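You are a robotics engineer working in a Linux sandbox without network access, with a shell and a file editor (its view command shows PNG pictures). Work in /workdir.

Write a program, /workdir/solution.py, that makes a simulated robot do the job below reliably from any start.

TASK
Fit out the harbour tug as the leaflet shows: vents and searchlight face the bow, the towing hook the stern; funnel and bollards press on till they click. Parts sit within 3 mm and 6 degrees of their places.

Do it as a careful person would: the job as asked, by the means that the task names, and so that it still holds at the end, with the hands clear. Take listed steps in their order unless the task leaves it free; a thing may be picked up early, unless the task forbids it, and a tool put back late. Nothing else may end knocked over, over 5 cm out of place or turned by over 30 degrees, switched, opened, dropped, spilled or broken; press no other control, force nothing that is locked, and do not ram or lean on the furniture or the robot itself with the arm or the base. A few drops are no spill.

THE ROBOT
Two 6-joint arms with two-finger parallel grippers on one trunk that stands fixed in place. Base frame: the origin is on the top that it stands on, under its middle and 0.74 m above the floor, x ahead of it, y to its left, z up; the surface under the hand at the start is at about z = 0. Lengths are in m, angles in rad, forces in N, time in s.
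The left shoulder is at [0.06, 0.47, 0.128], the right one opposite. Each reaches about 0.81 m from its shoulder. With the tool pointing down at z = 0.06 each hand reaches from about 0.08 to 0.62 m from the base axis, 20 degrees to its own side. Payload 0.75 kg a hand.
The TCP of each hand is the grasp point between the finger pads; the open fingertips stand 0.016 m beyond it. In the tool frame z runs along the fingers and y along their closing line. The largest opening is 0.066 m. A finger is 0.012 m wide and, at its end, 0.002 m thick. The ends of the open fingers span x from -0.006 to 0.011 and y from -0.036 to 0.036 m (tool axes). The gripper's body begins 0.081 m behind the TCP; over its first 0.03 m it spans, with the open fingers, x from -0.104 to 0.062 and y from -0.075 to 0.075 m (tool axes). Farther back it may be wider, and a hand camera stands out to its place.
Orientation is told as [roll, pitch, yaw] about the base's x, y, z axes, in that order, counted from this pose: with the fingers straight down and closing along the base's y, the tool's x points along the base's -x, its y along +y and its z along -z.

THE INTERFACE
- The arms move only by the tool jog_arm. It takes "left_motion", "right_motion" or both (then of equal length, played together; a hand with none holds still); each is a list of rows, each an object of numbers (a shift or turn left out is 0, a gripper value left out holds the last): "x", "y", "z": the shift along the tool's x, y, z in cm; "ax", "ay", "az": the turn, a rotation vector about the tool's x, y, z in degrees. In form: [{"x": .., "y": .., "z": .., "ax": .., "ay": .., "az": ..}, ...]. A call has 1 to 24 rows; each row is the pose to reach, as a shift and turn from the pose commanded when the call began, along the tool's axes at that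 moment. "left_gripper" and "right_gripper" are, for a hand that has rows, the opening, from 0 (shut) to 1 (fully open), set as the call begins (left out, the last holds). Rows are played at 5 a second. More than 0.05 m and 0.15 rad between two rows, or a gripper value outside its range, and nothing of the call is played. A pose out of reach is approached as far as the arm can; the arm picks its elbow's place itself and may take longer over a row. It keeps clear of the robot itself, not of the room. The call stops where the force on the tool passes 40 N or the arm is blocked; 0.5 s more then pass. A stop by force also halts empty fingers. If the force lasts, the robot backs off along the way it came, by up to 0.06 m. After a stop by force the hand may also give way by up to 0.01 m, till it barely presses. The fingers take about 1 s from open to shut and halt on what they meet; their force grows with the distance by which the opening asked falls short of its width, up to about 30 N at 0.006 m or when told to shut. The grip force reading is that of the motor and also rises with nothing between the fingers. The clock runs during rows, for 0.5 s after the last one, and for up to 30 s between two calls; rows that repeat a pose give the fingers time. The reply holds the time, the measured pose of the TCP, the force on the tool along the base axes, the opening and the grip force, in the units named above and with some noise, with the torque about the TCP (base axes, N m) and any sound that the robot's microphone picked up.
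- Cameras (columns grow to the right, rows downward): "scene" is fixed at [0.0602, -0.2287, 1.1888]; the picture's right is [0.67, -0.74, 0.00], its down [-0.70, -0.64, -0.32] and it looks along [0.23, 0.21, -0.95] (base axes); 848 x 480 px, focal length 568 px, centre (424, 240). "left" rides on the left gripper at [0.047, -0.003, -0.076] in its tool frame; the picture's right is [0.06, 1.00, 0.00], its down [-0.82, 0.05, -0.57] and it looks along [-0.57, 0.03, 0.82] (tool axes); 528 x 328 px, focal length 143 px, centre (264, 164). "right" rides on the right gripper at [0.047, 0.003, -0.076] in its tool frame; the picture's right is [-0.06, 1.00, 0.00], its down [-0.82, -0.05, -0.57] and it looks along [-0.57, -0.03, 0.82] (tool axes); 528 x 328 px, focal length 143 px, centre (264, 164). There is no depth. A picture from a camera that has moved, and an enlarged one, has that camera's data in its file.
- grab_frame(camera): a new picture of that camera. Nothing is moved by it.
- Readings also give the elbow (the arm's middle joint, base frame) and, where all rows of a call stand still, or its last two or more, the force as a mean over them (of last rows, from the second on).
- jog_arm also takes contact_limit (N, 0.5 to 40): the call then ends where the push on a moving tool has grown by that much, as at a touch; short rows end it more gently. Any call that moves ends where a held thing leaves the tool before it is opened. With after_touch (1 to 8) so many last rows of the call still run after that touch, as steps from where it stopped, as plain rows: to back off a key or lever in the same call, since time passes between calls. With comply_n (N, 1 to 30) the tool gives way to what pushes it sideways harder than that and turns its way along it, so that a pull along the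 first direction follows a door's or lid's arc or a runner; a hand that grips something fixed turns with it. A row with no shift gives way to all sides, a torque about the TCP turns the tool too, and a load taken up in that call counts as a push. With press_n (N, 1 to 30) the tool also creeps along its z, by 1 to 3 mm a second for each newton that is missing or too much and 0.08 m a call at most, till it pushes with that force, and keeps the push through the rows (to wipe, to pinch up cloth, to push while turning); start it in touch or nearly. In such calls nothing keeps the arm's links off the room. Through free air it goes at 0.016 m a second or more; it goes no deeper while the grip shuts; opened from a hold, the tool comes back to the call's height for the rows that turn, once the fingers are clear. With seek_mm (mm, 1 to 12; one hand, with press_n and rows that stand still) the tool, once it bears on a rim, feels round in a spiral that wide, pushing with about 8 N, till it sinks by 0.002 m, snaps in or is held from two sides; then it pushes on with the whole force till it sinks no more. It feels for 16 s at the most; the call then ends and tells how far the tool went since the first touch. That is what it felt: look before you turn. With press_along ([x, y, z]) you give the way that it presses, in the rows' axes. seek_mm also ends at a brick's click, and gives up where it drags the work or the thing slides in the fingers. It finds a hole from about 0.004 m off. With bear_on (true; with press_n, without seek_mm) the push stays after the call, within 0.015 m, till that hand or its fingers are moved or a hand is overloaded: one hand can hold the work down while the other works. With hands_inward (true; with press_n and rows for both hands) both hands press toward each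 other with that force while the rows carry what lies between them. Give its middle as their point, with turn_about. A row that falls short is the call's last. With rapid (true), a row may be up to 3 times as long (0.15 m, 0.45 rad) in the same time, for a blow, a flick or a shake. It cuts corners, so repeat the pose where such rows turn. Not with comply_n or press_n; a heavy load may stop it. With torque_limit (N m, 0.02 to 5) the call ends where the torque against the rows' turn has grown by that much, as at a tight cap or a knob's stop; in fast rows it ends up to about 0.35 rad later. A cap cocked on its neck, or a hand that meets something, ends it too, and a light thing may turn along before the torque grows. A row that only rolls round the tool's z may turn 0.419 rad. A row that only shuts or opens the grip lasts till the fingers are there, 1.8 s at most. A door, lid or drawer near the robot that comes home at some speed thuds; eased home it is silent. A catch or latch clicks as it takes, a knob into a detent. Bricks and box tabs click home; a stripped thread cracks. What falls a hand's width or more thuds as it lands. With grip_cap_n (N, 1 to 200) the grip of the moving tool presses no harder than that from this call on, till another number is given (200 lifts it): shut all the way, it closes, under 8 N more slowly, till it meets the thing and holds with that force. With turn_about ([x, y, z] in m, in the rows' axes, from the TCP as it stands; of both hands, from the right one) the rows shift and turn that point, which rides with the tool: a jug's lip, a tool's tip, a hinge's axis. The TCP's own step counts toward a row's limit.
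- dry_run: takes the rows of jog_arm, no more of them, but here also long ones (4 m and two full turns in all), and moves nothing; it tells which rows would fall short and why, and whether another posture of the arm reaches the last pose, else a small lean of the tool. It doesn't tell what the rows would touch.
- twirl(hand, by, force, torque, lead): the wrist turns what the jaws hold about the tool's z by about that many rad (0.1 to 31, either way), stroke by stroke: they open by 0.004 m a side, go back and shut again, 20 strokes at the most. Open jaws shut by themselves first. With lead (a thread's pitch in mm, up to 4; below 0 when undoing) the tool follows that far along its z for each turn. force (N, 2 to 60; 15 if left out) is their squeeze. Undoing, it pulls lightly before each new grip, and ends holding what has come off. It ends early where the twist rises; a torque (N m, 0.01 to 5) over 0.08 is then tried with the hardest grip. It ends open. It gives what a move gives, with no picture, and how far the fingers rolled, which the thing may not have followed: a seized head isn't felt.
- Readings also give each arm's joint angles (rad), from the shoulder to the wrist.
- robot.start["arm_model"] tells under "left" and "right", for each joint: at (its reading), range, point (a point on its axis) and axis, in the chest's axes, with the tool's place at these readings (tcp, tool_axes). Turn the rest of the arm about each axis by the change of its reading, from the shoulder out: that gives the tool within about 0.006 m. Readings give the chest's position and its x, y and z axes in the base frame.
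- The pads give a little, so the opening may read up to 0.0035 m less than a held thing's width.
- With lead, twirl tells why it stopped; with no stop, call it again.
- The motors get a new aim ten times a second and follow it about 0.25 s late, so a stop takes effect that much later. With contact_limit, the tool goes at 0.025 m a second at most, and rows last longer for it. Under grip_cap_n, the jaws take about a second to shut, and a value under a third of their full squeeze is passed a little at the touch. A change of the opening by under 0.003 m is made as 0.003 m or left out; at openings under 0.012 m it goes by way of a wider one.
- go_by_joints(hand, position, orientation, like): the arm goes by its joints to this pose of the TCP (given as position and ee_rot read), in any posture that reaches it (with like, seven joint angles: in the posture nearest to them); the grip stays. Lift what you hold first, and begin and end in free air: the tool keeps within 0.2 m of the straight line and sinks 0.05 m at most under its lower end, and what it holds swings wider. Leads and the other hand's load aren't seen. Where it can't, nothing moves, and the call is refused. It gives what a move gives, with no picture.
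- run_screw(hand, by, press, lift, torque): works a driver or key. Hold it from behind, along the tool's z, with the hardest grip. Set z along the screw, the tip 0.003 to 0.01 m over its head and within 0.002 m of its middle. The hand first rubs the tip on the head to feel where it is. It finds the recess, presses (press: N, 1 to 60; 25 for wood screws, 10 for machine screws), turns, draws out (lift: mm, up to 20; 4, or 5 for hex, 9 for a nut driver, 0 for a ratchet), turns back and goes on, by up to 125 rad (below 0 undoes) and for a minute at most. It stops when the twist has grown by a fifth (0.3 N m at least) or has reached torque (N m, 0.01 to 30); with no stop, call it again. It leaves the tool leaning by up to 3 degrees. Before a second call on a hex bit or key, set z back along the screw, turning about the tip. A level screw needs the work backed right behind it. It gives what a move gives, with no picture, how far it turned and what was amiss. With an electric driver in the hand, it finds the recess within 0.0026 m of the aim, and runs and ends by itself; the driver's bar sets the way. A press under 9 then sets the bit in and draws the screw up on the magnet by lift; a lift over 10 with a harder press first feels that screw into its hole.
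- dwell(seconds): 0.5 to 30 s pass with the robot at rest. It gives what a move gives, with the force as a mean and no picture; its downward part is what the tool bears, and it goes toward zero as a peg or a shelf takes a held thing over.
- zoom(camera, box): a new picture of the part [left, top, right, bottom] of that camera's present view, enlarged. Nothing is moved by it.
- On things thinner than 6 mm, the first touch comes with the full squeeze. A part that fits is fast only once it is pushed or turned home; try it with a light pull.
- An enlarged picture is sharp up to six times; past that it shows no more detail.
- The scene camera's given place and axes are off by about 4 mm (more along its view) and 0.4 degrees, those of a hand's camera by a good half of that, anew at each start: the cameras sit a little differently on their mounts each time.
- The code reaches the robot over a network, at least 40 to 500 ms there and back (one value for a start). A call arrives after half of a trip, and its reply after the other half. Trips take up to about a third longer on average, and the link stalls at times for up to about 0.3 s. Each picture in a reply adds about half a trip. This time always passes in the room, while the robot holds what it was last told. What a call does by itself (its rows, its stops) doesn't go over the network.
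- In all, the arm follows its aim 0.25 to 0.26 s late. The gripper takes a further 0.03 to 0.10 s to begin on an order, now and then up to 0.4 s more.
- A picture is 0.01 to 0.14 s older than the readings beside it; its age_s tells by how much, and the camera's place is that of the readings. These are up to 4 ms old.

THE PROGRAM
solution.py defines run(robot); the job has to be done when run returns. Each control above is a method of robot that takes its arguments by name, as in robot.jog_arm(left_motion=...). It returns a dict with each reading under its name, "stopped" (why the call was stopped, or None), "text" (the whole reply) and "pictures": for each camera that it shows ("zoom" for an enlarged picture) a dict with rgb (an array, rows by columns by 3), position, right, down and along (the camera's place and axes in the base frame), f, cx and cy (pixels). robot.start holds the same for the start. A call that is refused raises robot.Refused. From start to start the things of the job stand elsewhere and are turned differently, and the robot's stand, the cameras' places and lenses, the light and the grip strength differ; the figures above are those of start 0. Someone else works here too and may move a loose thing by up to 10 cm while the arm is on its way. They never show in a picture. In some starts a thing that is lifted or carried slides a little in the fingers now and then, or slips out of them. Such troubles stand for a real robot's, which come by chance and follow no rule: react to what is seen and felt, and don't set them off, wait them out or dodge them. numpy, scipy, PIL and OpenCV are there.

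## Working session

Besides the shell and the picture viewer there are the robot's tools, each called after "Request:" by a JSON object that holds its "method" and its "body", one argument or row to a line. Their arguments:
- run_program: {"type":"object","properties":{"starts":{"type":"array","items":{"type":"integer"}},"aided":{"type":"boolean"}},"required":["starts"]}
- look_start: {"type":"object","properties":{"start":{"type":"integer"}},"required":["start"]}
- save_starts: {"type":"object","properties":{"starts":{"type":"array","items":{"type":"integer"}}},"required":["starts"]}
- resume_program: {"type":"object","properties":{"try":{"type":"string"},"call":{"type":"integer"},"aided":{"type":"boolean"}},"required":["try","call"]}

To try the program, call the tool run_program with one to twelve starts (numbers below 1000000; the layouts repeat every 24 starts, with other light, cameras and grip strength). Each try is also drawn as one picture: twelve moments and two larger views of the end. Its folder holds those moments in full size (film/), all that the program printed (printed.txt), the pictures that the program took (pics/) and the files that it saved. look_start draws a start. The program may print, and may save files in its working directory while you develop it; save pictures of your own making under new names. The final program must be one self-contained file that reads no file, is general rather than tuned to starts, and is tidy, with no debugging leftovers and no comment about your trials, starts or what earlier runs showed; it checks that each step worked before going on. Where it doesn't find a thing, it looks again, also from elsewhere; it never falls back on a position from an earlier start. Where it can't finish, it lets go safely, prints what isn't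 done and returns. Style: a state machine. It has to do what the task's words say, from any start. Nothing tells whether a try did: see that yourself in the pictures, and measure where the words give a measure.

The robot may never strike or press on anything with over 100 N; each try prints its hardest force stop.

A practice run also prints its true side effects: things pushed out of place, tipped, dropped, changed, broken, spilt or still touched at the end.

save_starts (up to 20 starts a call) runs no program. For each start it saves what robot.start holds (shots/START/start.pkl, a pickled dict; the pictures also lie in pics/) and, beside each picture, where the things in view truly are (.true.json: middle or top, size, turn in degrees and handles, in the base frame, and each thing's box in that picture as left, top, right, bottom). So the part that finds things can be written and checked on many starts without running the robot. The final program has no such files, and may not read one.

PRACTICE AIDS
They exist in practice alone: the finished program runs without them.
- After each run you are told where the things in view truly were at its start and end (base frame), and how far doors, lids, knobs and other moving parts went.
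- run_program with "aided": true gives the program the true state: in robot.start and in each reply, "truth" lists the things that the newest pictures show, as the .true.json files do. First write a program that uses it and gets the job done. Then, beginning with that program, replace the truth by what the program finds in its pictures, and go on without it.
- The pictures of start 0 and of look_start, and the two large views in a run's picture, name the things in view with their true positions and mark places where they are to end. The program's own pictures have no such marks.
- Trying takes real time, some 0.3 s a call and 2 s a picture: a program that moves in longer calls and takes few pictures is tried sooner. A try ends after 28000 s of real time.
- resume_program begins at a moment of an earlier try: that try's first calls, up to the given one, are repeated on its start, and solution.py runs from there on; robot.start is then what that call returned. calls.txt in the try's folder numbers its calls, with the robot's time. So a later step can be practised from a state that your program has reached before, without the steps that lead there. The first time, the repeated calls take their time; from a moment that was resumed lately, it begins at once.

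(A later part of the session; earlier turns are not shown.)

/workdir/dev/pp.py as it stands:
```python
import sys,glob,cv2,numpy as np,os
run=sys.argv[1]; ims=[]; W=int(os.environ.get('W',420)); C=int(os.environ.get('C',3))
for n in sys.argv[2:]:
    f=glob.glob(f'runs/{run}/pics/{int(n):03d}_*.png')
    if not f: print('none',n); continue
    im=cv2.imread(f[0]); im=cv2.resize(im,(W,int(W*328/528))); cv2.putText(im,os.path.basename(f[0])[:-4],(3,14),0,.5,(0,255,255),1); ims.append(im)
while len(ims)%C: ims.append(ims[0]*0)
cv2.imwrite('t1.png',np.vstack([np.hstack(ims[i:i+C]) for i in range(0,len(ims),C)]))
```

View /workdir/t1.png

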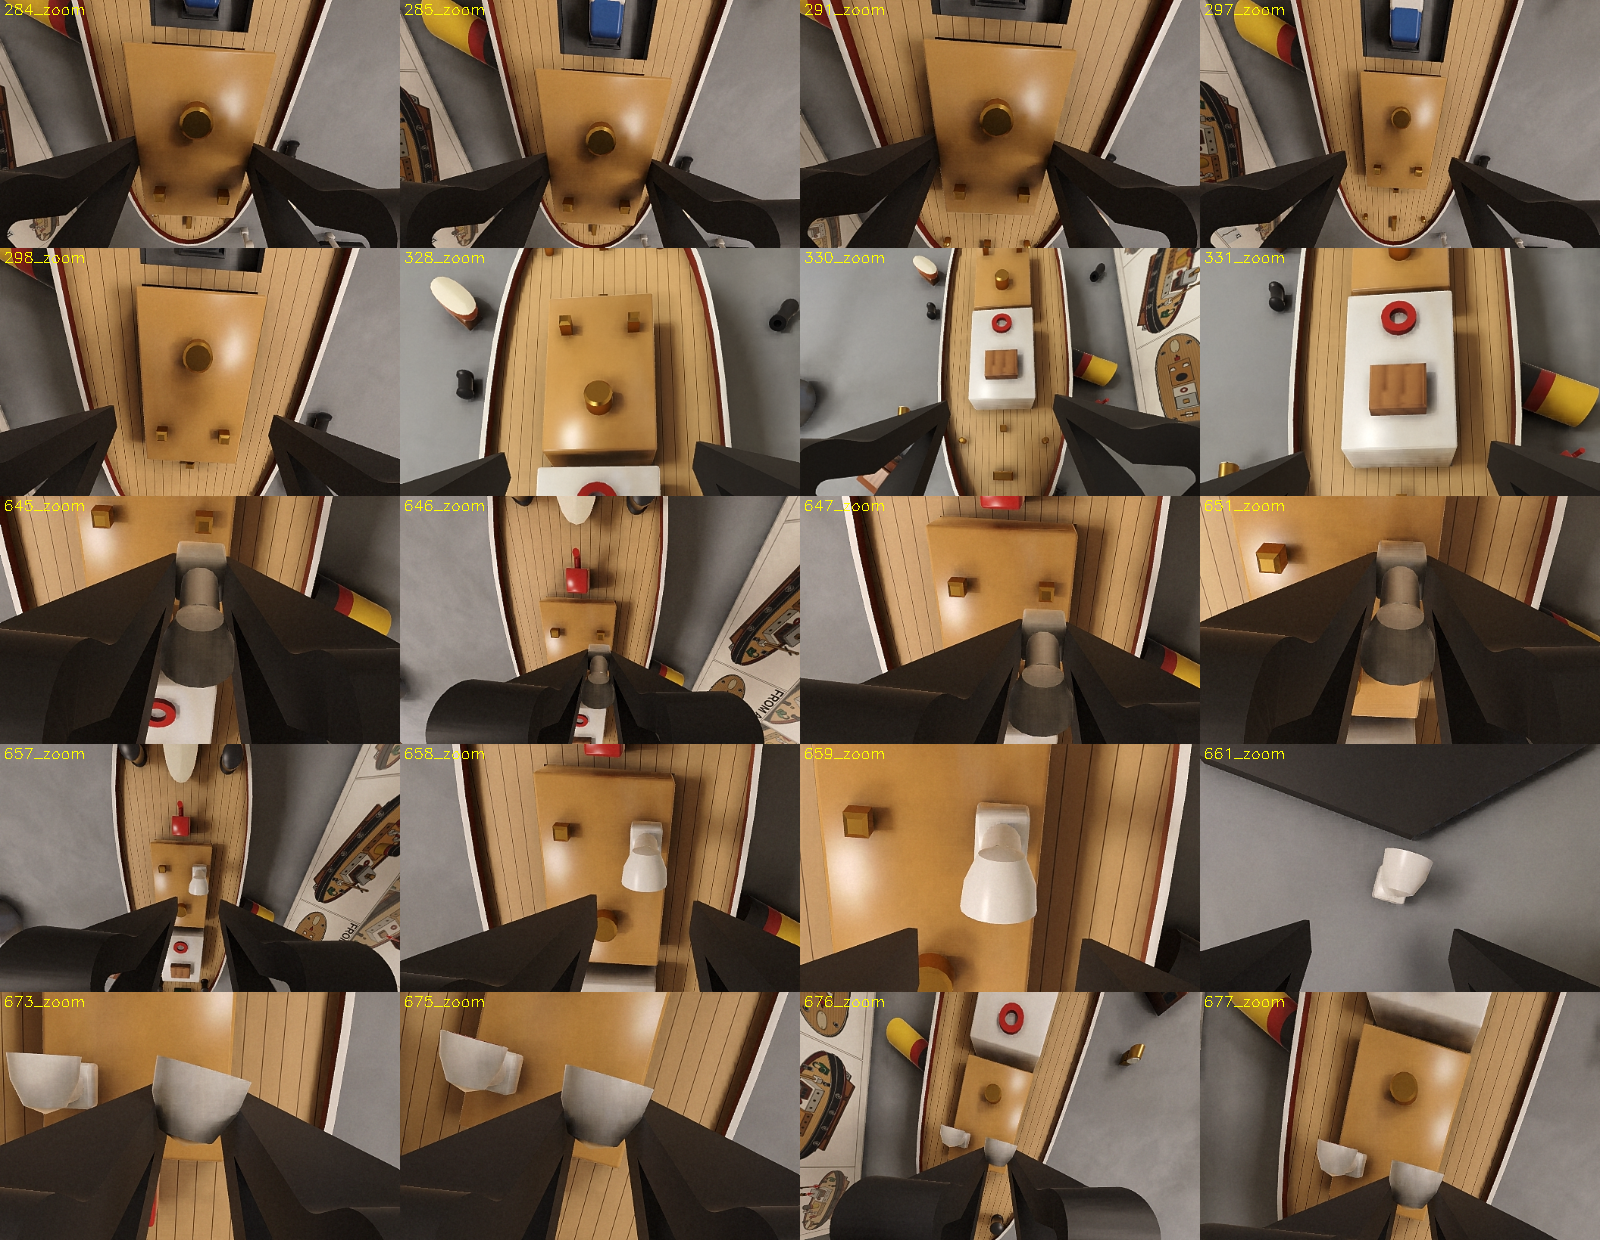

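```bash
cd /workdir; C=4 W=400 python3 dev/pp.py 053_start2065 681 687 688 689 692 693 694 697 698 699 702 703 708 719 721 722 731 732 736 745 746 747 753 759
```

```text
(no output)
```

View /workdir/t1.png

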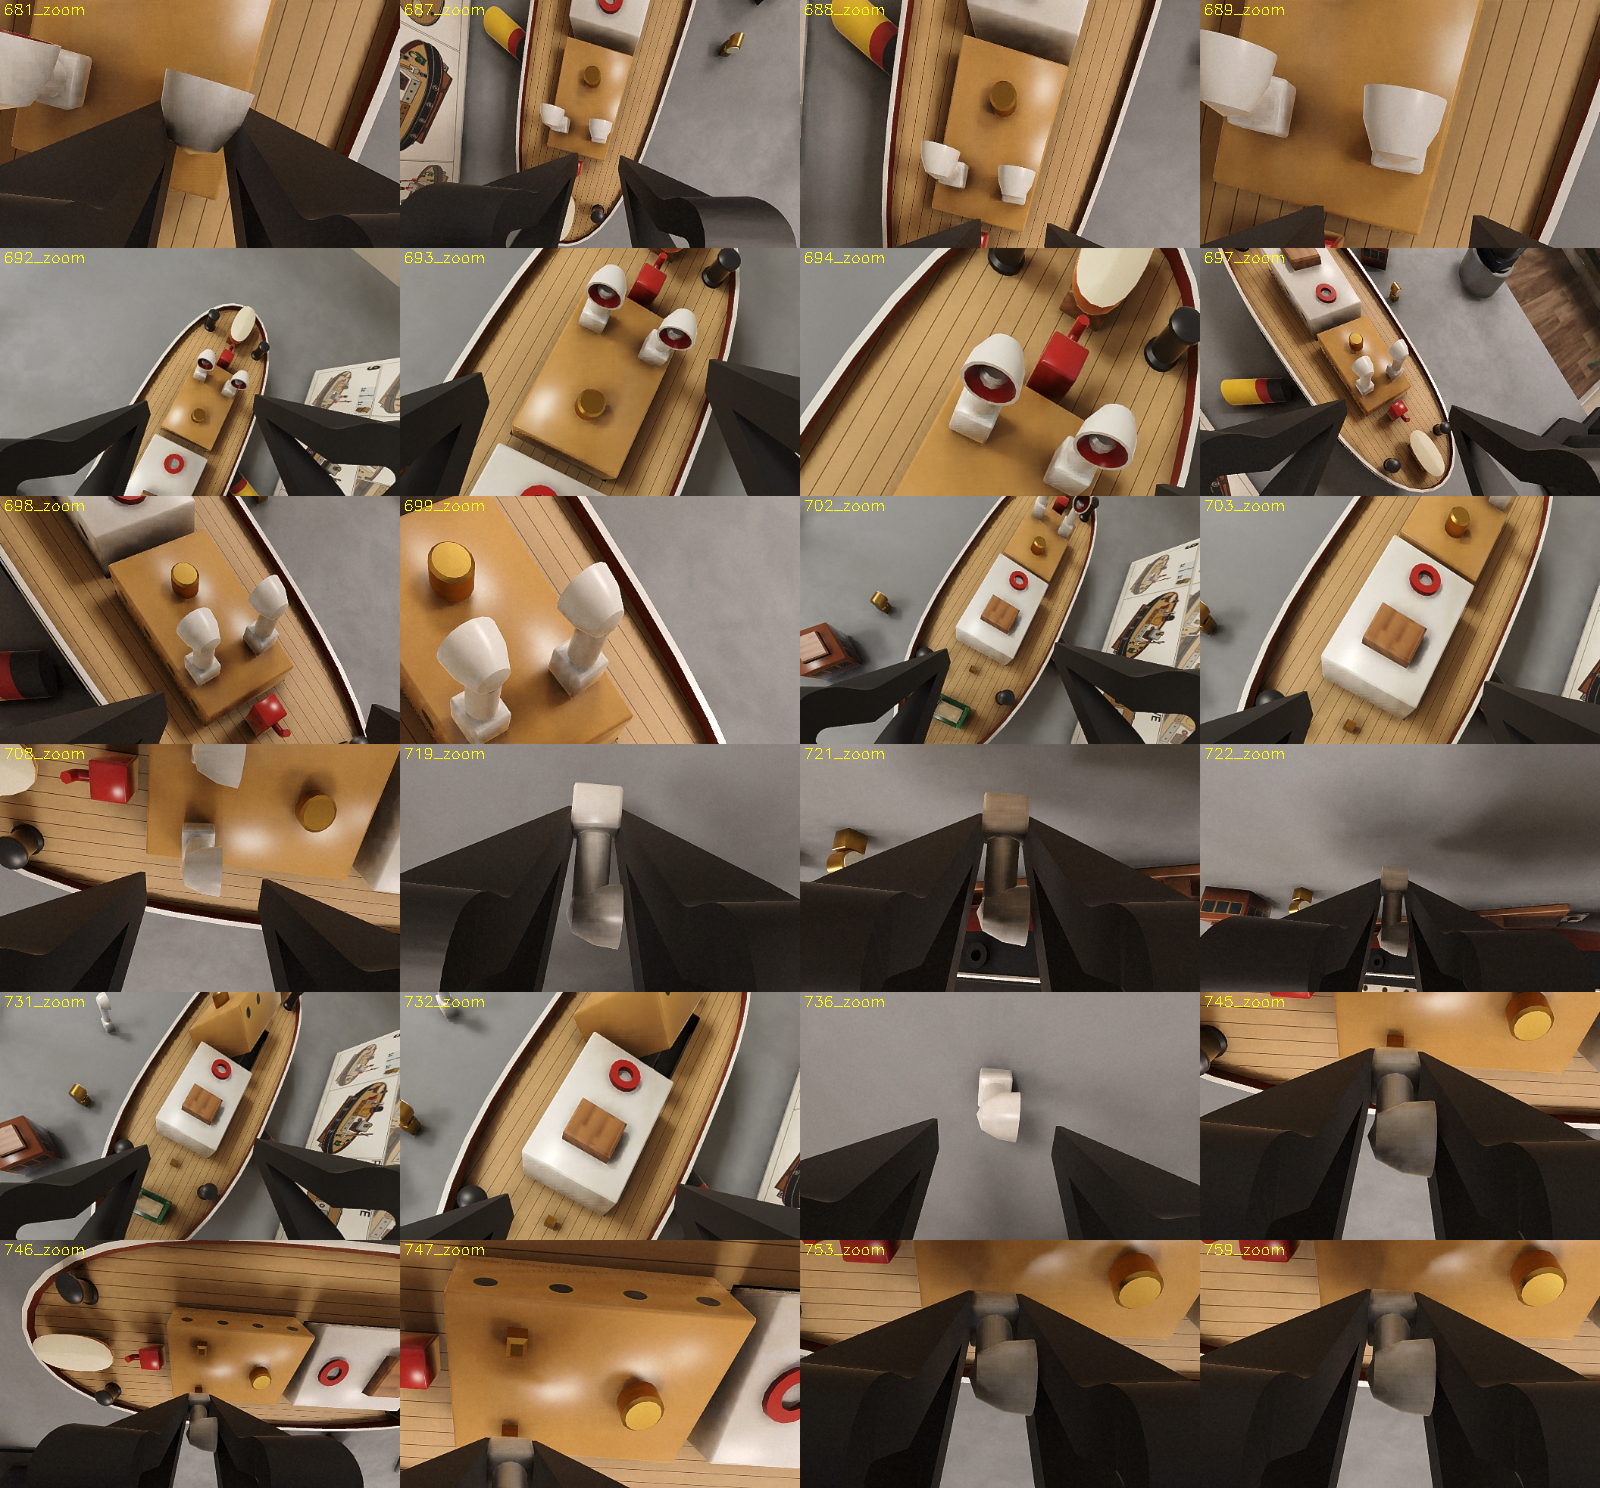

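```bash
cd /workdir; cat src/g_site.py
```

```text
# ---------------------------------------------------------------- what stands where


def hand_points():
    """Points on the hand with shut fingers, the room that each needs, and the finger (+1, -1) that it rides on."""
    sets = [(np.r_[solid.skin(15 * MM)[0], solid.corners], 6 * MM, 0) for solid in HAND_BODY]
    for k, solid in enumerate(finger_solids(0.0)):
        pitch, room = ((3.2, 0.0), (6.0, 1.0), (11.0, 3.0))[k % 3]
        rim = np.linspace(solid.rings[0], np.roll(solid.rings[0], 1, 0), 4).reshape(-1, 3)
        sets.append((np.r_[solid.skin(pitch * MM)[0], rim], room * MM, 1 if k < 3 else -1))
    return [np.concatenate(column) for column in zip(*[
        (points, np.full(len(points), room), np.full(len(points), side)) for points, room, side in sets])]


HAND_POINTS, HAND_ROOM, HAND_SIDES = hand_points()
HAND_CORNERS = np.concatenate([solid.corners for solid in HAND_BODY[:3]])
HAND_MARKS = np.unique(cKDTree(HAND_POINTS).query(
    [share * corner + (1 - share) * other for solid in HAND_BODY[:3] + finger_solids(0.0)
     for corner, other in zip(*solid.rings) for share in (0, 0.5, 1)])[1])


def hand_at(opening):
    return HAND_POINTS + np.outer(HAND_SIDES * opening, [0, 0.5, 0])


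def arm_solids(arm, q, opening):
    places, axes, tool = arm.chain.links(q)
    placed = [(solid, tool) for solid in HAND_BODY + finger_solids(opening)]
    for start, end in (places[1:3], places[2:4]):
        along = unit(end - start)
        placed.append((LINK, frame(start, np.c_[np.cross(axes[1], along), axes[1], along])))
    return placed


def off_the_feet(points):
    """How far points are from the zones round the arms' feet into which the robot doesn't take its hands."""
    radial = np.hypot(points[:, 0] - 0.06, np.abs(points[:, 1]) - 0.47) - 0.105
    return np.hypot(np.maximum(radial, 0), np.maximum(points[:, 2] - 0.075, 0)) - 0.014


def carried(poses, points):
    """Points of a moving frame at each of its poses, in one list."""
    return (points @ np.swapaxes(poses[:, :3, :3], 1, 2) + poses[:, None, :3, 3]).reshape(-1, 3)


class Thing:
    """A part of the kit; its pose is in the base frame, and cov is the doubt about it in its own."""

    def __init__(self, kind, pose, cov):
        self.kind, self.model, self.pose, self.cov = kind, kind.model, pose, cov
        self.slot, self.holder, self.grip = None, None, None
        self.sure, self.shown, self.eyes = False, 1.0, []
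        self.moves, self.vetted = 0, False
        self.votes = np.zeros(len(kind.facings))

    def face_as_seen(self):
        """Turns the pose to the facing for which the pictures have given most votes."""
        best = self.votes.argmax()
        self.pose, self.votes = self.pose @ self.kind.facings[best], np.roll(self.votes, -best)

    def raise_to_table(self):
        """Lifts a pose that the error of a picture has sunk into the table."""
        self.pose = shifted(self.pose, max(-apply(self.pose, self.model.points)[:, 2].min(), 0) * UP)

    def wants_a_look(self):
        return not self.sure and len(self.eyes) < 3

    def fallen(self):
        return abs(self.pose[2, 2] - self.kind.usual[0][2, 2]) > 0.2

    def aboard(self):
        return self.middle()[2] > self.model.size.max() / 2 + 0.02

    def middle(self):
        return apply(self.pose, self.model.centre)

    def corners(self):
        return apply(self.pose, self.model.box)

    def skin(self):
        return apply(self.pose, self.model.points[::5])


class Site:
    """All that is known to stand on the table."""

    def __init__(self, rig):
        self.rig, self.things, self.greys = rig, [], {}
        self.hull_start = self.leaflet = None
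        self.standing, self.slots, self.unseen = standing_things(), kit_slots(), np.zeros((0, 3))

    def loose(self, kind=None):
        return [thing for thing in self.things if not thing.slot and not thing.holder and kind in (None, thing.kind)]

    def slots_for(self, kind):
        return [slot for slot in self.slots if slot.kind is kind and not slot.thing]

    def wanted(self):
        """The kinds of part that are still to be fitted."""
        return list(dict.fromkeys(slot.kind for slot in self.slots if not slot.thing))

    def missing(self):
        return [kind for kind in self.wanted() if len(self.loose(kind)) < len(self.slots_for(kind))]

    def occupied(self, fit, but=()):
        """Whether a fitted part would stand inside something known."""
        model = fit.kind.model
        return (Cover(self.solids(but)).distance(apply(fit.pose, model.points - 2 * MM * model.normals), MM) < -MM).mean() > 0.2

    def add(self, thing):
        """Lists a part; if that makes too many, in place of one that was only glimpsed or is listed hard by."""
        stale = [old for old in self.loose(thing.kind) if old.shown < 0.6 or np.linalg.norm(old.middle() - thing.middle()) < 0.03]
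        if stale and thing.kind not in self.missing():
            self.things.remove(min(stale, key=lambda old: old.shown))
        self.things.append(thing)

    def drop_doubles(self, keep):
        """Strikes off the older entry of a part that is listed twice, unless it is one to keep."""
        for thing in self.loose():
            gaps = [np.linalg.norm(other.middle() - thing.middle()) for other in self.loose(thing.kind) if other is not thing]
            if thing not in keep and min(gaps, default=1.0) < 0.7 * thing.model.size.min():
                self.things.remove(thing)

    def place_of(self, slot):
        bearer = slot.bearer
        ground = self.hull() if not bearer else bearer.thing.pose if bearer.thing else self.place_of(bearer)
        return ground @ slot.place

    def home_of(self, slot):
        """Where a slot would be if no joint under it had any play."""
        return (self.home_of(slot.bearer) if slot.bearer else self.hull()) @ slot.place

    def fit_into(self, slot, thing):
        """Notes that a part is in a slot; any that are then left over can only have been seen in error."""
        thing.slot, slot.thing, thing.holder, thing.eyes = slot, thing, None, []
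        thing.pose, thing.cov = self.place_of(slot), level_doubt(self.place_of(slot), 0.45, 0.3, 0.3, 0.6)
        self.things = [other for other in self.things if other.slot or self.slots_for(other.kind)]

    def hull(self):
        return self.hull_start @ from_twist(self.rig.errors.of("hull"))

    def solids(self, but=(), until=None):
        """Everything that stands about, except the things or models named, or will once a slot's turn has come."""
        placed = list(self.standing)
        for slot in self.slots[:self.slots.index(until) if until else 0]:
            if not slot.thing:
                placed += slot.kind.model.placed(self.place_of(slot))
        if self.hull_start is not None and HULL not in but:
            placed += HULL.placed(self.hull())
        if self.leaflet is not None and LEAFLET not in but:
            placed += LEAFLET.placed(self.leaflet)
        for thing in self.things:
            if thing not in but and not thing.holder:
                placed += thing.model.placed(thing.pose)
        return placed

    def blockers(self, shot, but=()):
        """What may block the sight in a picture, except the things or models named."""
        blockers = self.solids(but)
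        for arm, posture in shot.postures.items():
            blockers += arm_solids(arm, *posture)
        if shot.arm:
            tool, load = shot.tool(), shot.arm.load
            blockers += [(solid, tool) for solid in finger_solids(shot.opening) + [RACK]]
            if load and load not in but:
                blockers += load.model.placed(tool @ load.grip)
        return blockers

    def view(self, shot, but=()):
        return shot.view.put(shot.pose(), self.blockers(shot, but))

    def find_hull(self, shot):
        """Looks for the planked deck all over the table."""
        view = self.view(shot, [HULL])
        x, y = np.meshgrid(np.arange(0, 0.7, 0.004), np.arange(-0.5, 0.5, 0.004), indexing="ij")
        at = view.project(np.stack([x, y, np.full_like(x, DECK * MM)], -1)).astype(np.float32)
        plan = cv2.remap(view.image, at, None, cv2.INTER_LINEAR) + 1
        tint = np.log(plan / np.median(plan[plan.min(2) > 2], 0))
        warm = ((tint[..., 0] - tint[..., 2] > 0.35) & (tint[..., 0] > 0)).astype(np.uint8)
        _, labels, stats, _ = cv2.connectedComponentsWithStats(cv2.morphologyEx(warm, cv2.MORPH_OPEN, np.ones((3, 3))))
        fits = []
        for label in np.argsort(-stats[1:, cv2.CC_STAT_AREA])[:3] + 1:
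            patch = np.c_[x[labels == label], y[labels == label]]
            keel = np.linalg.eigh(np.cov(patch.T))[1][:, 1]
            fits += [locate(HULL, view, frame([*patch.mean(0), 0], rot_z(heading(way))),
                            spread([15, 15, 1], [0.1, 0.1, 4]), 3) for way in (keel, -keel)]
        best = max(fits, key=lambda fit: fit.support, default=None)
        if best and best.support > 0.55:
            self.hull_start = frame([*best.pose[:2, 3], 0], rot_z(heading(best.pose[:3, 0])))
            self.learn_from_hull(shot)
        return self.hull_start is not None

    def find_leaflet(self, shot):
        view = self.view(shot, [LEAFLET])
        fits = []
        for x in np.arange(0.45, 0.7, 0.06):
            for y in np.arange(-0.3, 0.31, 0.1):
                for yaw in (-0.2, 0.0, 0.2):
                    T = frame([x, y, 0], rot_z(yaw))
                    fits += guesses(LEAFLET, view, T, spread([15, 24, 0.1], [0.01, 0.01, 2.6]), 1500, 1)[0]
        fits = [locate(LEAFLET, view, T, spread([10, 10, 3], [0.3, 0.5, 1.5]), 3, 1500)
                for _, T in sorted(fits, key=lambda found: -found[0])[:8]]
        best = max(fits, key=lambda fit: fit.support * min(fit.count, 150) ** 0.5, default=None)
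        if best and best.support > 0.6:
            self.leaflet = frame([*best.pose[:2, 3], 0], rot_z(heading(best.pose[:3, 0])))

    def fitted(self):
        return [slot for slot in self.slots if slot.thing]

    def doubt_fitted(self):
        """Calls for another look at the fitted parts that stand free, since one may have been touched."""
        for slot in self.fitted():
            slot.reviewed &= slot.step < 3 or any(other.bearer is slot for other in self.fitted())

    def learn_from_hull(self, shot):
        """Corrects the estimate of the robot's errors by where a picture shows the hull, and gives that pose."""
        errors, T = self.rig.errors, self.hull()
        reach = shot.reach(T)
        reach[:, Errors.BLOCKS["hull"]] = np.eye(6)
        doubt = reach @ errors.cov @ reach.T + shot.wobble(T)
        fit = locate(HULL, self.view(shot, [HULL]), T, doubt)
        if fit.support > 0.55 and fit.count > 60:
            shown = inverse(shot.pose()) @ fit.pose
            errors.learn(reach, doubt, to_twist(inverse(T) @ fit.pose), fit.cov)
            for thing in self.things:
                if thing.slot:
                    thing.pose = self.hull() @ inverse(T) @ thing.pose
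            return shot.pose() @ shown
        return None

    def learn_from_fingers(self, shot):
        """Corrects the estimate of a camera's mount by where its picture shows the fingers."""
        errors, T = self.rig.errors, shot.tool()
        reach = np.zeros((6, len(errors.values)))
        reach[:, Errors.BLOCKS[shot.camera]][:, -6:] = -adjoint(shot.arm.lens())
        doubt = reach @ errors.cov @ reach.T + spread(0.3, 0.1)
        fit = locate(finger_model(shot.opening), shot.view.put(shot.pose()), T, doubt)
        if fit.support > 0.5:
            errors.learn(reach, doubt, to_twist(inverse(T) @ fit.pose), fit.cov)
        return fit


class Room:
    """Tells how much room an arm has among the things that stand about; a load is a model with its grip."""

    def __init__(self, solids):
        self.cover = Cover(solids, with_berths=True)

    def for_points(self, points, most=0.02, floor=True):
        distance = self.cover.distance(points, most)
        return np.minimum(distance, points[:, 2] + 1.2 * MM) if floor else distance

    def for_hand(self, tools, opening, most=0.012, floor=True):
        """The least room for the hand at each of the tool's poses."""
        points, shape = carried(tools, hand_at(opening)), (len(tools), len(HAND_ROOM))
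        room = self.for_points(points, most + HAND_ROOM.max(), floor).reshape(shape) - HAND_ROOM
        return np.minimum(room, off_the_feet(points).reshape(shape)).min(1, initial=most)

    def roughly_for_hand(self, tools, openings):
        """The same from a few points on the hand only, with an opening for each pose."""
        points = carried(tools, HAND_POINTS[HAND_MARKS]).reshape(len(tools), len(HAND_MARKS), 3)
        points += np.outer(openings / 2, HAND_SIDES[HAND_MARKS])[..., None] * tools[:, None, :3, 1]
        points, shape = points.reshape(-1, 3), points.shape[:2]
        room = self.for_points(points, 0.012).reshape(shape) - HAND_ROOM[HAND_MARKS]
        return np.minimum(room, off_the_feet(points).reshape(shape)).min(1)

    def for_load(self, poses, model, most=0.012, floor=True):
        return self.for_points(carried(poses, model.points[::3]), most, floor).reshape(len(poses), -1).min(1)

    def for_links(self, arm, path, most=0.012):
        """The least room that the forearm and the upper arm have, and that they leave the hand, at each posture."""
        places, _, tools = arm.chain.links(path)
        upper, fore = np.linspace(places[:, 1], places[:, 2], 11), np.linspace(places[:, 2], places[:, 3], 11)
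        points = np.r_[upper[6:], fore]
        room = self.for_points(points.reshape(-1, 3), most + 0.04).reshape(len(points), -1).min(0) - 0.04
        hand = carried(tools, HAND_CORNERS).reshape(len(path), -1, 1, 3)
        for link, radius in ((upper, 0.045), (fore[:-1], 0.028)):
            room = np.minimum(room, np.linalg.norm(hand - link.swapaxes(0, 1)[:, None], axis=-1).min((1, 2)) - radius)
        return room

    def along(self, arm, path, opening, load=None, most=0.012):
        """The least room for the arm and its load at each posture."""
        tools = arm.chain.pose(path)
        room = np.minimum(self.for_hand(tools, opening, most), self.for_links(arm, path, most))
        return np.minimum(room, self.for_load(tools @ load[1], load[0], most)) if load else room


class Router:
    """Finds ways for an arm that keep the wanted room, or gain it on leaving the postures at their ends."""

    def __init__(self, room, arm, ends, opening, load, wanted):
        self.room, self.arm, self.ends, self.hand, self.wanted = room, arm, np.array(ends), (opening, load, wanted), wanted
        self.rooms, self.places = room.along(arm, self.ends, *self.hand), arm.chain.pose(self.ends)[:, :3, 3]

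    def leg(self, a, b):
        """Joint angles along the direct way between two postures, or None if it isn't free."""
        path = np.linspace(a, b, int(np.abs(b - a) @ [25, 25, 18, 9, 9, 5]) + 2)
        away = np.linalg.norm(self.arm.chain.pose(path)[:, None, :3, 3] - self.places, axis=2)
        needed = np.minimum((self.rooms + 10 * self.wanted * away).min(1), self.wanted) - 2 * MM
        return path if a is b or (self.room.along(self.arm, path, *self.hand) > needed).all() else None

    def ways_up(self, q, height):
        for drawn_in in (0.0, None, 0.7):
            path = self.leg(q, self.arm.chain.raised(q, height, drawn_in))
            if path is not None:
                yield path

    def route(self):
        """Joint angles of a way that arches over what lies between the two ends, or None."""
        start, end = self.ends
        if np.linalg.norm(self.places[0, :2] - self.places[1, :2]) < 0.08 and self.leg(start, end) is not None:
            return self.leg(start, end)[1:]
        for height in (0.13, 0.17, 0.21, 0.25, 0.3, 0.36):
            for up, down in itertools.product(self.ways_up(start, height), self.ways_up(end, height)):
                across = self.leg(up[-1], down[-1])
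                if across is not None:
                    return np.r_[up[1:], across[1:], down[-2::-1]]
        return None
```

```bash
cd /workdir; cat src/i_find.py
```

```text
# ---------------------------------------------------------------- finding parts in pictures

WORK_AREA = np.array([[-0.065, -0.56], [0.68, 0.56]])
DECK_POINTS = np.array([[x, y, DECK + 1] for x in range(-180, 180, 6) for y in range(-48, 49, 6)
                        if (abs(y) < 30 if abs(x) > 100 else abs(y) > 33)]) * MM


def on_table(points):
    return ((points[..., :2] > WORK_AREA[0]) & (points[..., :2] < WORK_AREA[1])).all(-1)


def level_doubt(T, shift, height, tilt, turn):
    """The covariance of a pose from deviations (mm, degrees) along and about the base's axes."""
    carry = adjoint(frame(axes=T[:3, :3].T))
    return carry @ spread([shift, shift, height], [tilt, tilt, turn]) @ carry.T


def swept(points, shifts):
    """The x, y and z of the points after each of the shifts."""
    return np.float32(points.T.copy())[:, None] + np.float32(shifts.T.copy())[:, :, None]


class Spot:
    """A place where a picture shows something unknown: a convex outline at the height of a low part."""

    def __init__(self, outline):
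        self.outline, self.middle = outline, (outline.min(0) + outline.max(0)) / 2
        self.radius = np.linalg.norm(outline - self.middle, axis=1).max()


class Search:
    """Tells parts from the bare table in one picture; but names the known things that are to be looked for too."""

    level, ground, doubt = 0.0, (0, 0, -0.1), (2, 0.3, 0.3, 6)

    def __init__(self, site, shot, but=()):
        self.site, self.shot, self.but, self.likenesses = site, shot, list(but), {}
        self.refresh()
        tint = np.log((self.view.image + 10) / (self.grey() + 10))
        self.tint = np.stack([tint[..., 0] - tint[..., 1], tint[..., 2] - tint[..., 1], tint.mean(2)])
        self.bare = np.maximum(self.likeness(self.ground), 0.3)

    def grey(self):
        """The table's colour in this picture, or in the camera's last one that showed enough of it."""
        enough = self.free.mean() > 0.1
        if enough or self.shot.camera not in self.site.greys:
            pixels = self.view.image[(self.free > 0) | (not enough)][::7]
            dull = np.ptp(pixels, axis=1) / (pixels.mean(1) + 1)
            self.site.greys[self.shot.camera] = np.median(pixels[dull <= np.percentile(dull, 55)], 0)
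        return self.site.greys[self.shot.camera]

    def shows_ground(self, points):
        free = (np.abs(points[..., :2] - WORK_AREA.mean(0)) < np.ptp(WORK_AREA, axis=0) / 2 + 0.03).all(-1)
        free[free] = ~self.view.blockers.hides(points[free], self.view.pose[:3, 3], 2 * MM)
        return free

    def refresh(self):
        """Works out anew where the picture shows the ground, as far as the known things go."""
        self.view = self.site.view(self.shot, self.but)
        pixels = np.stack(np.meshgrid(*[np.arange(1.5, size, 4) for size in self.view.shape]), -1)
        free = self.shows_ground(self.view.on_level(pixels, self.level))
        self.free = cv2.resize(free.astype(np.uint8), tuple(self.view.shape), interpolation=cv2.INTER_NEAREST)

    def likeness(self, colour):
        if colour not in self.likenesses:
            (red, blue, light), depth = self.tint, float(np.hypot(*colour[:2]))
            share = np.clip((red * colour[0] + blue * colour[1]) / (depth ** 2 + 1e-6), 0.55, 1.2)
            off = ((red - share * colour[0]) ** 2 + (blue - share * colour[1]) ** 2) / (0.06 + 0.1 * depth) ** 2
            light = np.maximum(light, colour[2]) if colour == COLOURS["black"] else light
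            self.likenesses[colour] = np.exp(-0.5 * (off + (light - colour[2]) ** 2 / (0.4 + 0.4 * min(depth, 0.5)) ** 2))
        return self.likenesses[colour]

    def hints(self, names):
        """For each colour, how much more each pixel is like it than like the ground."""
        return np.array([self.likeness(COLOURS[name]) - self.bare for name in names])

    def scale(self, point):
        """Pixels to the metre at a point."""
        return self.view.f / max((point - self.view.pose[:3, 3]) @ self.view.pose[:3, 2], 0.03)

    def spots(self):
        """The places on the table where there are edges or colours that nothing known accounts for."""
        sharp = self.view.edge_field(1).max(0) > 50
        odd = (np.hypot(self.tint[0], self.tint[1]) > 0.25) | (self.tint[2] > 0.35)
        marks = (sharp | odd) * cv2.erode(self.free, np.ones((3, 3)))
        _, labels, stats, _ = cv2.connectedComponentsWithStats(cv2.morphologyEx(marks, cv2.MORPH_CLOSE, np.ones((5, 5))))
        spots = []
        for label in np.nonzero(stats[1:, cv2.CC_STAT_AREA] > 12)[0] + 1:
            pixels = cv2.convexHull(np.argwhere(labels == label)[:, ::-1].astype(np.float32))[:, 0]
            spot = Spot(self.view.on_level(pixels, 0.012))
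            if on_table(spot.middle) and min(cv2.minAreaRect(pixels)[1]) > 4 * MM * self.scale(spot.middle):
                spot.marks = stats[label, cv2.CC_STAT_AREA] / self.scale(spot.middle) ** 2
                spots.append(spot)
        return sorted(spots, key=lambda spot: -spot.marks)

    def spot_of(self, thing):
        corners = thing.corners()
        corners[:, 2] = np.minimum(corners[:, 2], 0.05)
        return Spot(self.view.on_level(self.view.project(corners), 0.012))

    def judge(self, kind, fit):
        """Adds to a fit how well the colours agree, how much of the part shows, and what it explains in all."""
        eye = apply(inverse(fit.pose), self.view.pose[:3, 3])
        points, colours = kind.model.surface(eye)
        points = apply(fit.pose, points)
        seen = self.view.sees(points)
        length = fit.count * 3.0 / self.scale(fit.pose[:3, 3]) / MM
        fit.kind, fit.shown, fit.traced, fit.tinted, fit.score = kind, seen.mean(), (fit.support - 0.3) * length, 0.0, 0.0
        if seen.any():
            names, which = np.unique(colours[seen], return_inverse=True)
            local = apply(inverse(self.view.pose), points[seen]).T
            fit.tinted = self.view.look_up(np.array([self.likeness(COLOURS[name]) for name in names]), which, local).mean()
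            hint = self.view.look_up(self.hints(names), which, local).mean()
            fit.score = (fit.support - 0.35 + 0.6 * hint) * length
        return fit

    def confirm(self, kind, T, cov):
        """Fits a part near a pose."""
        return self.judge(kind, locate(kind.model, self.view, T, cov + self.shot.doubt(T), 3.0, 1500))

    def vote(self, thing, T, cov):
        """Adds how well the picture bears out each facing of a part that stands at about a pose."""
        if len(thing.votes) > 1 and T[2, 2] > 0.95:
            thing.votes += [self.confirm(thing.kind, T @ facing, cov).score for facing in thing.kind.facings]

    def guesses(self, kind, rest, spot):
        """The likeliest poses of a part that lies in a certain way at a spot."""
        view, model, scale = self.view, kind.model, self.scale(spot.middle)
        radius = np.linalg.norm(apply(rest, model.points)[:, :2], axis=1).max()
        step = max(radius / 9, 1.3 / scale, spot.radius / 25, 1.3 * MM)
        span = np.arange(0, spot.radius + 0.6 * radius, step)
        shifts = np.stack(np.meshgrid(*[np.r_[-span[:0:-1], span]] * 2, [0.0]), -1).reshape(-1, 3)
        centre = view.on_level(view.project(spot.middle), self.level + min(apply(rest, model.centre)[2], 0.025))
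        centre[2] = self.level
        period = 2 * np.pi / (kind.turns if abs(rest[2, 2]) > 0.99 else 1)
        names = sorted(set(model.colours) - {""})
        layers = self.hints(names) * self.free
        into_view = inverse(view.pose)
        shifts = shifts @ view.pose[:3, :3]

        def colour_scores(layers, T, shifts, most):
            points, colours = model.surface(apply(inverse(T), view.pose[:3, 3]))
            some = slice(None, None, len(points) // most + 1)
            places = swept(apply(into_view @ T, points[some]), shifts)
            return view.look_up(layers, np.searchsorted(names, colours[some]), places).mean(1)

        inside = cv2.fillConvexPoly(np.zeros_like(self.free), cv2.convexHull(np.int32(view.project(spot.outline))), 1)
        likely = (layers + self.bare) * (inside & self.free)
        rough = np.max([colour_scores(likely, frame(centre, rot_z(yaw)) @ rest, shifts, 25)
                        for yaw in np.arange(0, period, np.pi / 4)], 0)
        if rough.max() < 0.15:
            return []
        shifts = shifts[np.argsort(-rough)[:250]]
        first = shifts[:30].mean(0)
        centre, shifts = centre + view.pose[:3, :3] @ first, shifts - first
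        blur = 2 * int(0.8 * step * scale + 0.5) + 1
        field = (view.edge_field(blur) - 35) * (self.free > 0)
        found = []
        for yaw in np.arange(0, period - 1e-6, period / np.ceil(period / min(1.8 * step / radius, 0.27))):
            T = frame(centre, rot_z(yaw)) @ rest
            trace = view.outline(model, T, max(3.0, radius * scale / 9), blocked=False)
            edges = view.look_up(field, trace.directions(), swept(apply(trace.local, trace.points), shifts))
            scores = edges @ trace.shares() / 100 + 0.6 * colour_scores(layers, T, shifts, 50)
            found.append((scores.max(), yaw, shifted(T, view.pose[:3, :3] @ shifts[scores.argmax()])))
        peaks = [entry for before, entry, after in zip(found[-1:] + found, found, found[1:] + found[:1])
                 if entry[0] >= max(before[0], after[0], 0.05)]
        return [(score, T) for score, _, T in peaks]

    def recognise(self, kinds, spot, any_way=False):
        """The fits of parts at a spot, the best first."""
        fits = []
        for kind in kinds:
            found = [entry for rest in (kind.rests if any_way else kind.usual) for entry in self.guesses(kind, rest, spot)]
            found.sort(key=lambda entry: -entry[0])
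            fits += [self.confirm(kind, T, level_doubt(T, *self.doubt)) for score, T in found[:4] if score > 0.6 * found[0][0]]
        return sorted(fits, key=lambda fit: -fit.score)


class DeckSearch(Search):
    """Looks for parts that lie, maybe tilted, at about a level: on the deck, or on what some steps have fitted."""

    ground, doubt = (0.185, -0.36, 0.0), (2, 5, 8, 8)

    def __init__(self, site, shot, level, steps):
        self.level, self.steps = level, steps
        super().__init__(site, shot)

    def grey(self):
        points = apply(self.site.hull(), DECK_POINTS)
        column, row = np.int32(self.view.project(points[self.view.sees(points, 0.0)]) + 0.5).T
        if len(row) < 15:
            return self.site.greys[self.shot.camera]
        return (np.median(self.view.image[row, column], 0) + 10) / [1.37, 1.137, 0.793] - 10

    def shows_ground(self, points):
        floors = [HULL] + [slot.thing for slot in self.site.fitted() if slot.step < 4 or slot.step in self.steps]
        free = (np.abs(apply(inverse(self.site.hull()), points) - HULL.centre) < HULL.size / 2 + 0.015)[..., :2].all(-1)
        free[free] = ~Cover(self.site.blockers(self.shot, floors)).hides(points[free], self.view.pose[:3, 3], MM)
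        return free

    def spots(self):
        """Squares that cover the level, as far as the picture shows it."""
        square = np.array([[-1, -1, 0], [1, -1, 0], [1, 1, 0], [-1, 1, 0]]) * 0.03
        spots = [Spot(apply(self.site.hull(), square + [x, y, self.level + 0.012]))
                 for x in np.arange(-0.192, 0.22, 0.05) for y in (-0.045, 0.0, 0.045)]
        if self.steps:
            tops = Cover([entry for slot in self.site.fitted() if slot.step in self.steps
                          for entry in slot.kind.model.placed(slot.thing.pose)])
            spots = [spot for spot in spots if tops.distance(spot.middle[None], 1.0) < 0.035]
        return [spot for spot in spots if self.view.frames(spot.middle[None], 20).all()]

    def settled(self, fit):
        """The fit's pose, moved along the line of sight till the part rests on something; None if it can't."""
        model = fit.kind.model
        shifts = np.outer(np.arange(-15, 15, 0.5) * MM, unit(apply(fit.pose, model.centre) - self.view.pose[:3, 3]))
        free = Room(self.site.solids()).for_load(frames(fit.pose[:3, 3] + shifts, fit.pose[:3, :3]), model) > -MM
        return shifted(fit.pose, shifts[free][-1]) if free.any() and not free[-1] else None


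def alike(kind, A, B):
    """Whether two poses of a part are much the same, but for its equal turns."""
    turn = min(gap(A, B @ equal)[1] for equal in kind.equals)
    return turn < 0.5 and np.linalg.norm(apply(A, kind.model.centre) - apply(B, kind.model.centre)) < 0.4 * kind.model.size.max()


def plain(fit):
    return fit.support > 0.55 and fit.tinted > 0.25 and fit.shown > 0.6


def likely(fit):
    return fit.support > 0.5 and fit.tinted > (0.25 if fit.support < 0.75 else 0.12) and fit.score > 20


def borne_out(fit):
    """Whether a fit bears out a part that was known to be there."""
    return likely(fit) or fit.support > 0.62 and fit.traced > 25


def take_stock(site, shot, any_way=False, keep=()):
    """Brings the list of loose parts, but for those to keep, in line with a picture; one that seems gone gets a last look."""
    search, doubted = Search(site, shot), []
    for thing in site.loose():
        if thing not in keep and search.view.frames(thing.skin()).mean() > 0.95:
            search.view = site.view(shot, [thing])
            fit = search.confirm(thing.kind, thing.pose, thing.cov)
            if thing.sure and borne_out(fit):
                if shot.arm and plain(fit):
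                    thing.pose = fit.pose
            elif fit.shown > min(thing.shown, 0.6):
                site.things.remove(thing)
                doubted.append(thing)
    tried = []
    while True:
        search.refresh()
        spots = [search.spot_of(thing) for thing in doubted]
        spots = [spot for spot in search.spots() + spots if search.view.frames(spot.middle[None], 25).all()
                 and all(np.linalg.norm(spot.middle - middle) > 0.006 for middle in tried)]
        if not spots or len(tried) > 12:
            break
        tried.append(spots[0].middle)
        fits = search.recognise(site.wanted(), spots[0], any_way or any(thing.fallen() for thing in doubted))
        fits = [fit for fit in fits if likely(fit) and not site.occupied(fit)]
        if fits and (plain(fits[0]) or fits[0].kind in site.missing()):
            best = fits[0]
            rivals = [fit.score for fit in fits if fit.kind is not best.kind or not alike(best.kind, fit.pose, best.pose)]
            thing = Thing(best.kind, best.pose, level_doubt(best.pose, 2, 0.5, 0.4, 3))
            former = [old for old in doubted if old.kind is best.kind and np.linalg.norm(old.middle() - thing.middle()) < 0.04]
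            doubted = [old for old in doubted if old not in former]
            thing.shown, thing.eyes = best.shown, sum((old.eyes for old in former), [])
            thing.sure = bool(shot.arm) and plain(best) and max(rivals, default=0) < 0.86 * best.score
            if thing.sure:
                search.vote(thing, thing.pose, thing.cov)
                thing.face_as_seen()
            unmoved = [old for old in former if old.sure and np.linalg.norm(old.middle() - thing.middle()) < 4 * MM]
            site.add(unmoved[0] if unmoved and not thing.sure else thing)
    for old in doubted:
        if (old.sure or not old.eyes) and old.kind in site.missing() and not site.occupied(old):
            old.sure, old.shown, old.eyes = False, 0.5, []
            site.things.append(old)
    site.drop_doubles(keep)


def take_stock_aboard(site, shot):
    """Lists the missing parts that a picture shows lying on the hull, its hatches or its wheelhouse."""
    fits = []
    for level, steps in ((DECK * MM - 0.004, ()), (0.103, (3,)), (0.147, (7, 8))):
        search = DeckSearch(site, shot, level, steps)
        fits += [(fit, search) for spot in search.spots() for fit in search.recognise(site.missing(), spot, True) if plain(fit)]
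    for fit, search in sorted(fits, key=lambda found: -found[0].score):
        pose = search.settled(fit) if likely(fit) and fit.kind in site.missing() and not site.occupied(fit) else None
        if pose is not None:
            thing = Thing(fit.kind, pose, level_doubt(pose, 2, 1.5, 4, 4))
            thing.sure = True
            site.add(thing)


def look_again(site, shot, thing):
    """Corrects the pose of a part, and of those beside it, by a close picture; tells whether it may still be there."""
    search, kind = Search(site, shot, [thing]), thing.kind
    best = search.confirm(kind, thing.pose, thing.cov)
    if not thing.aboard():
        for fit in search.recognise([kind], search.spot_of(thing), thing.fallen()):
            if fit.score > (1.05 if alike(kind, fit.pose, thing.pose) else 1.2) * best.score and not site.occupied(fit, [thing]):
                best = fit
    outlined = best.support > 0.5 and max(best.score, best.traced) > 20
    if not (borne_out(best) and best.support > 0.58 if thing.aboard() else outlined):
        return best.shown < 0.45
    thing.votes *= alike(kind, best.pose, thing.pose)
    thing.pose = min(best.pose @ kind.equals, key=lambda pose: gap(pose, thing.pose)[1])
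    search.vote(thing, thing.pose, thing.cov)
    if thing.votes.argmax():
        thing.face_as_seen()
        thing.pose = search.confirm(kind, thing.pose, thing.cov).pose
    take_stock(site, shot, keep=[thing])
    return True


def scan(site, camera, any_way=False):
    """Looks over the table with one camera, and more closely at whatever is unknown or unsure."""
    rig = site.rig
    wide = Search(site, rig.shoot(camera))
    eye, framed = wide.view.pose[:3, 3], []
    clear = wide.view.sees(site.unseen, 0.012, 20) & (np.linalg.norm(site.unseen - eye, axis=1) < wide.view.f / 380)
    site.unseen = site.unseen[~clear]
    spots = [spot for spot in wide.spots() if site.missing() and wide.scale(spot.middle) > 300]
    if camera in rig.arms:
        spots += [wide.spot_of(thing) for thing in site.loose() if not thing.sure and unit(eye - thing.middle())[2] > 0.8
                  and site.view(wide.shot, [thing]).sees(thing.skin()).mean() > 0.5]
    for spot in spots:
        if not any(view.frames(spot.outline, 25).all() for view in framed):
            shot = rig.shoot(camera, np.r_[spot.outline, spot.outline + 0.015 * UP], 0.025, 6.0)
            take_stock(site, shot, any_way)
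            framed.append(shot.sight())


def table_points(site):
    """Points all over the bare table, a little above it."""
    steps = [np.arange(low + 0.02, high - 0.04, 0.02) for low, high in WORK_AREA.T]
    grid = np.stack(np.meshgrid(*steps, [0.01]), -1).reshape(-1, 3)
    if site.leaflet is not None:
        local = apply(inverse(site.leaflet), grid)
        grid = grid[(local[:, 0] < 0) | (np.abs(local[:, 1]) > 0.21)]
    return grid[Cover(site.solids()).distance(grid, 0.02) > 0.008]


def deck_stations(site, point, reach):
    """Points round each of the stretches of the deck that lie within reach of a point, the nearest first."""
    corners = np.array([[x, y, z] for x in (-0.07, 0, 0.07) for y in (-0.06, 0, 0.06) for z in (0.085, 0.11)])
    stations = [apply(site.hull(), corners + [x, 0, 0]) for x in (-0.155, -0.05, 0.055, 0.16)]
    distances = [np.linalg.norm((points.mean(0) - point)[:2]) for points in stations]
    return [stations[k] for k in np.argsort(distances) if distances[k] < reach]


def look_at(site, points, distance, but=(), earlier=(), slant=0.0):
    """Takes a hand's camera to a good view of the points, at about a slant and unlike earlier ones; tells the arm."""
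    middle, cover = (points.min(0) + points.max(0)) / 2, Cover(site.solids(but))
    ways = [rot_z(turn + lean) @ rot_y(lean) @ UP for lean in (0.1, 0.35, 0.6, 0.85) for turn in np.arange(6) * np.pi / 3]
    merits = [(~cover.hides(points, middle + distance * way)).mean() - 0.3 * (1 + 4 * slant) * (np.arccos(way[2]) - slant) ** 2
              - 0.5 * sum(unit(eye - middle) @ way > 0.93 for eye in earlier) for way in ways]
    for k in np.argsort(merits)[::-1]:
        choices = [(effort(arm.joints(), posture) + 8 * np.linalg.norm(middle - arm.chain.base[:3, 3]), arm, posture)
                   for arm in site.rig.arms.values() if not arm.load
                   for posture in viewpoints(site, arm, middle + distance * ways[k], middle)[:1]]
        for _, arm, posture in sorted(choices, key=lambda choice: choice[0]):
            if route(site, arm, posture, FULL_OPENING) is not None:
                travel(site, arm, posture, FULL_OPENING)
                return arm
    return None
```

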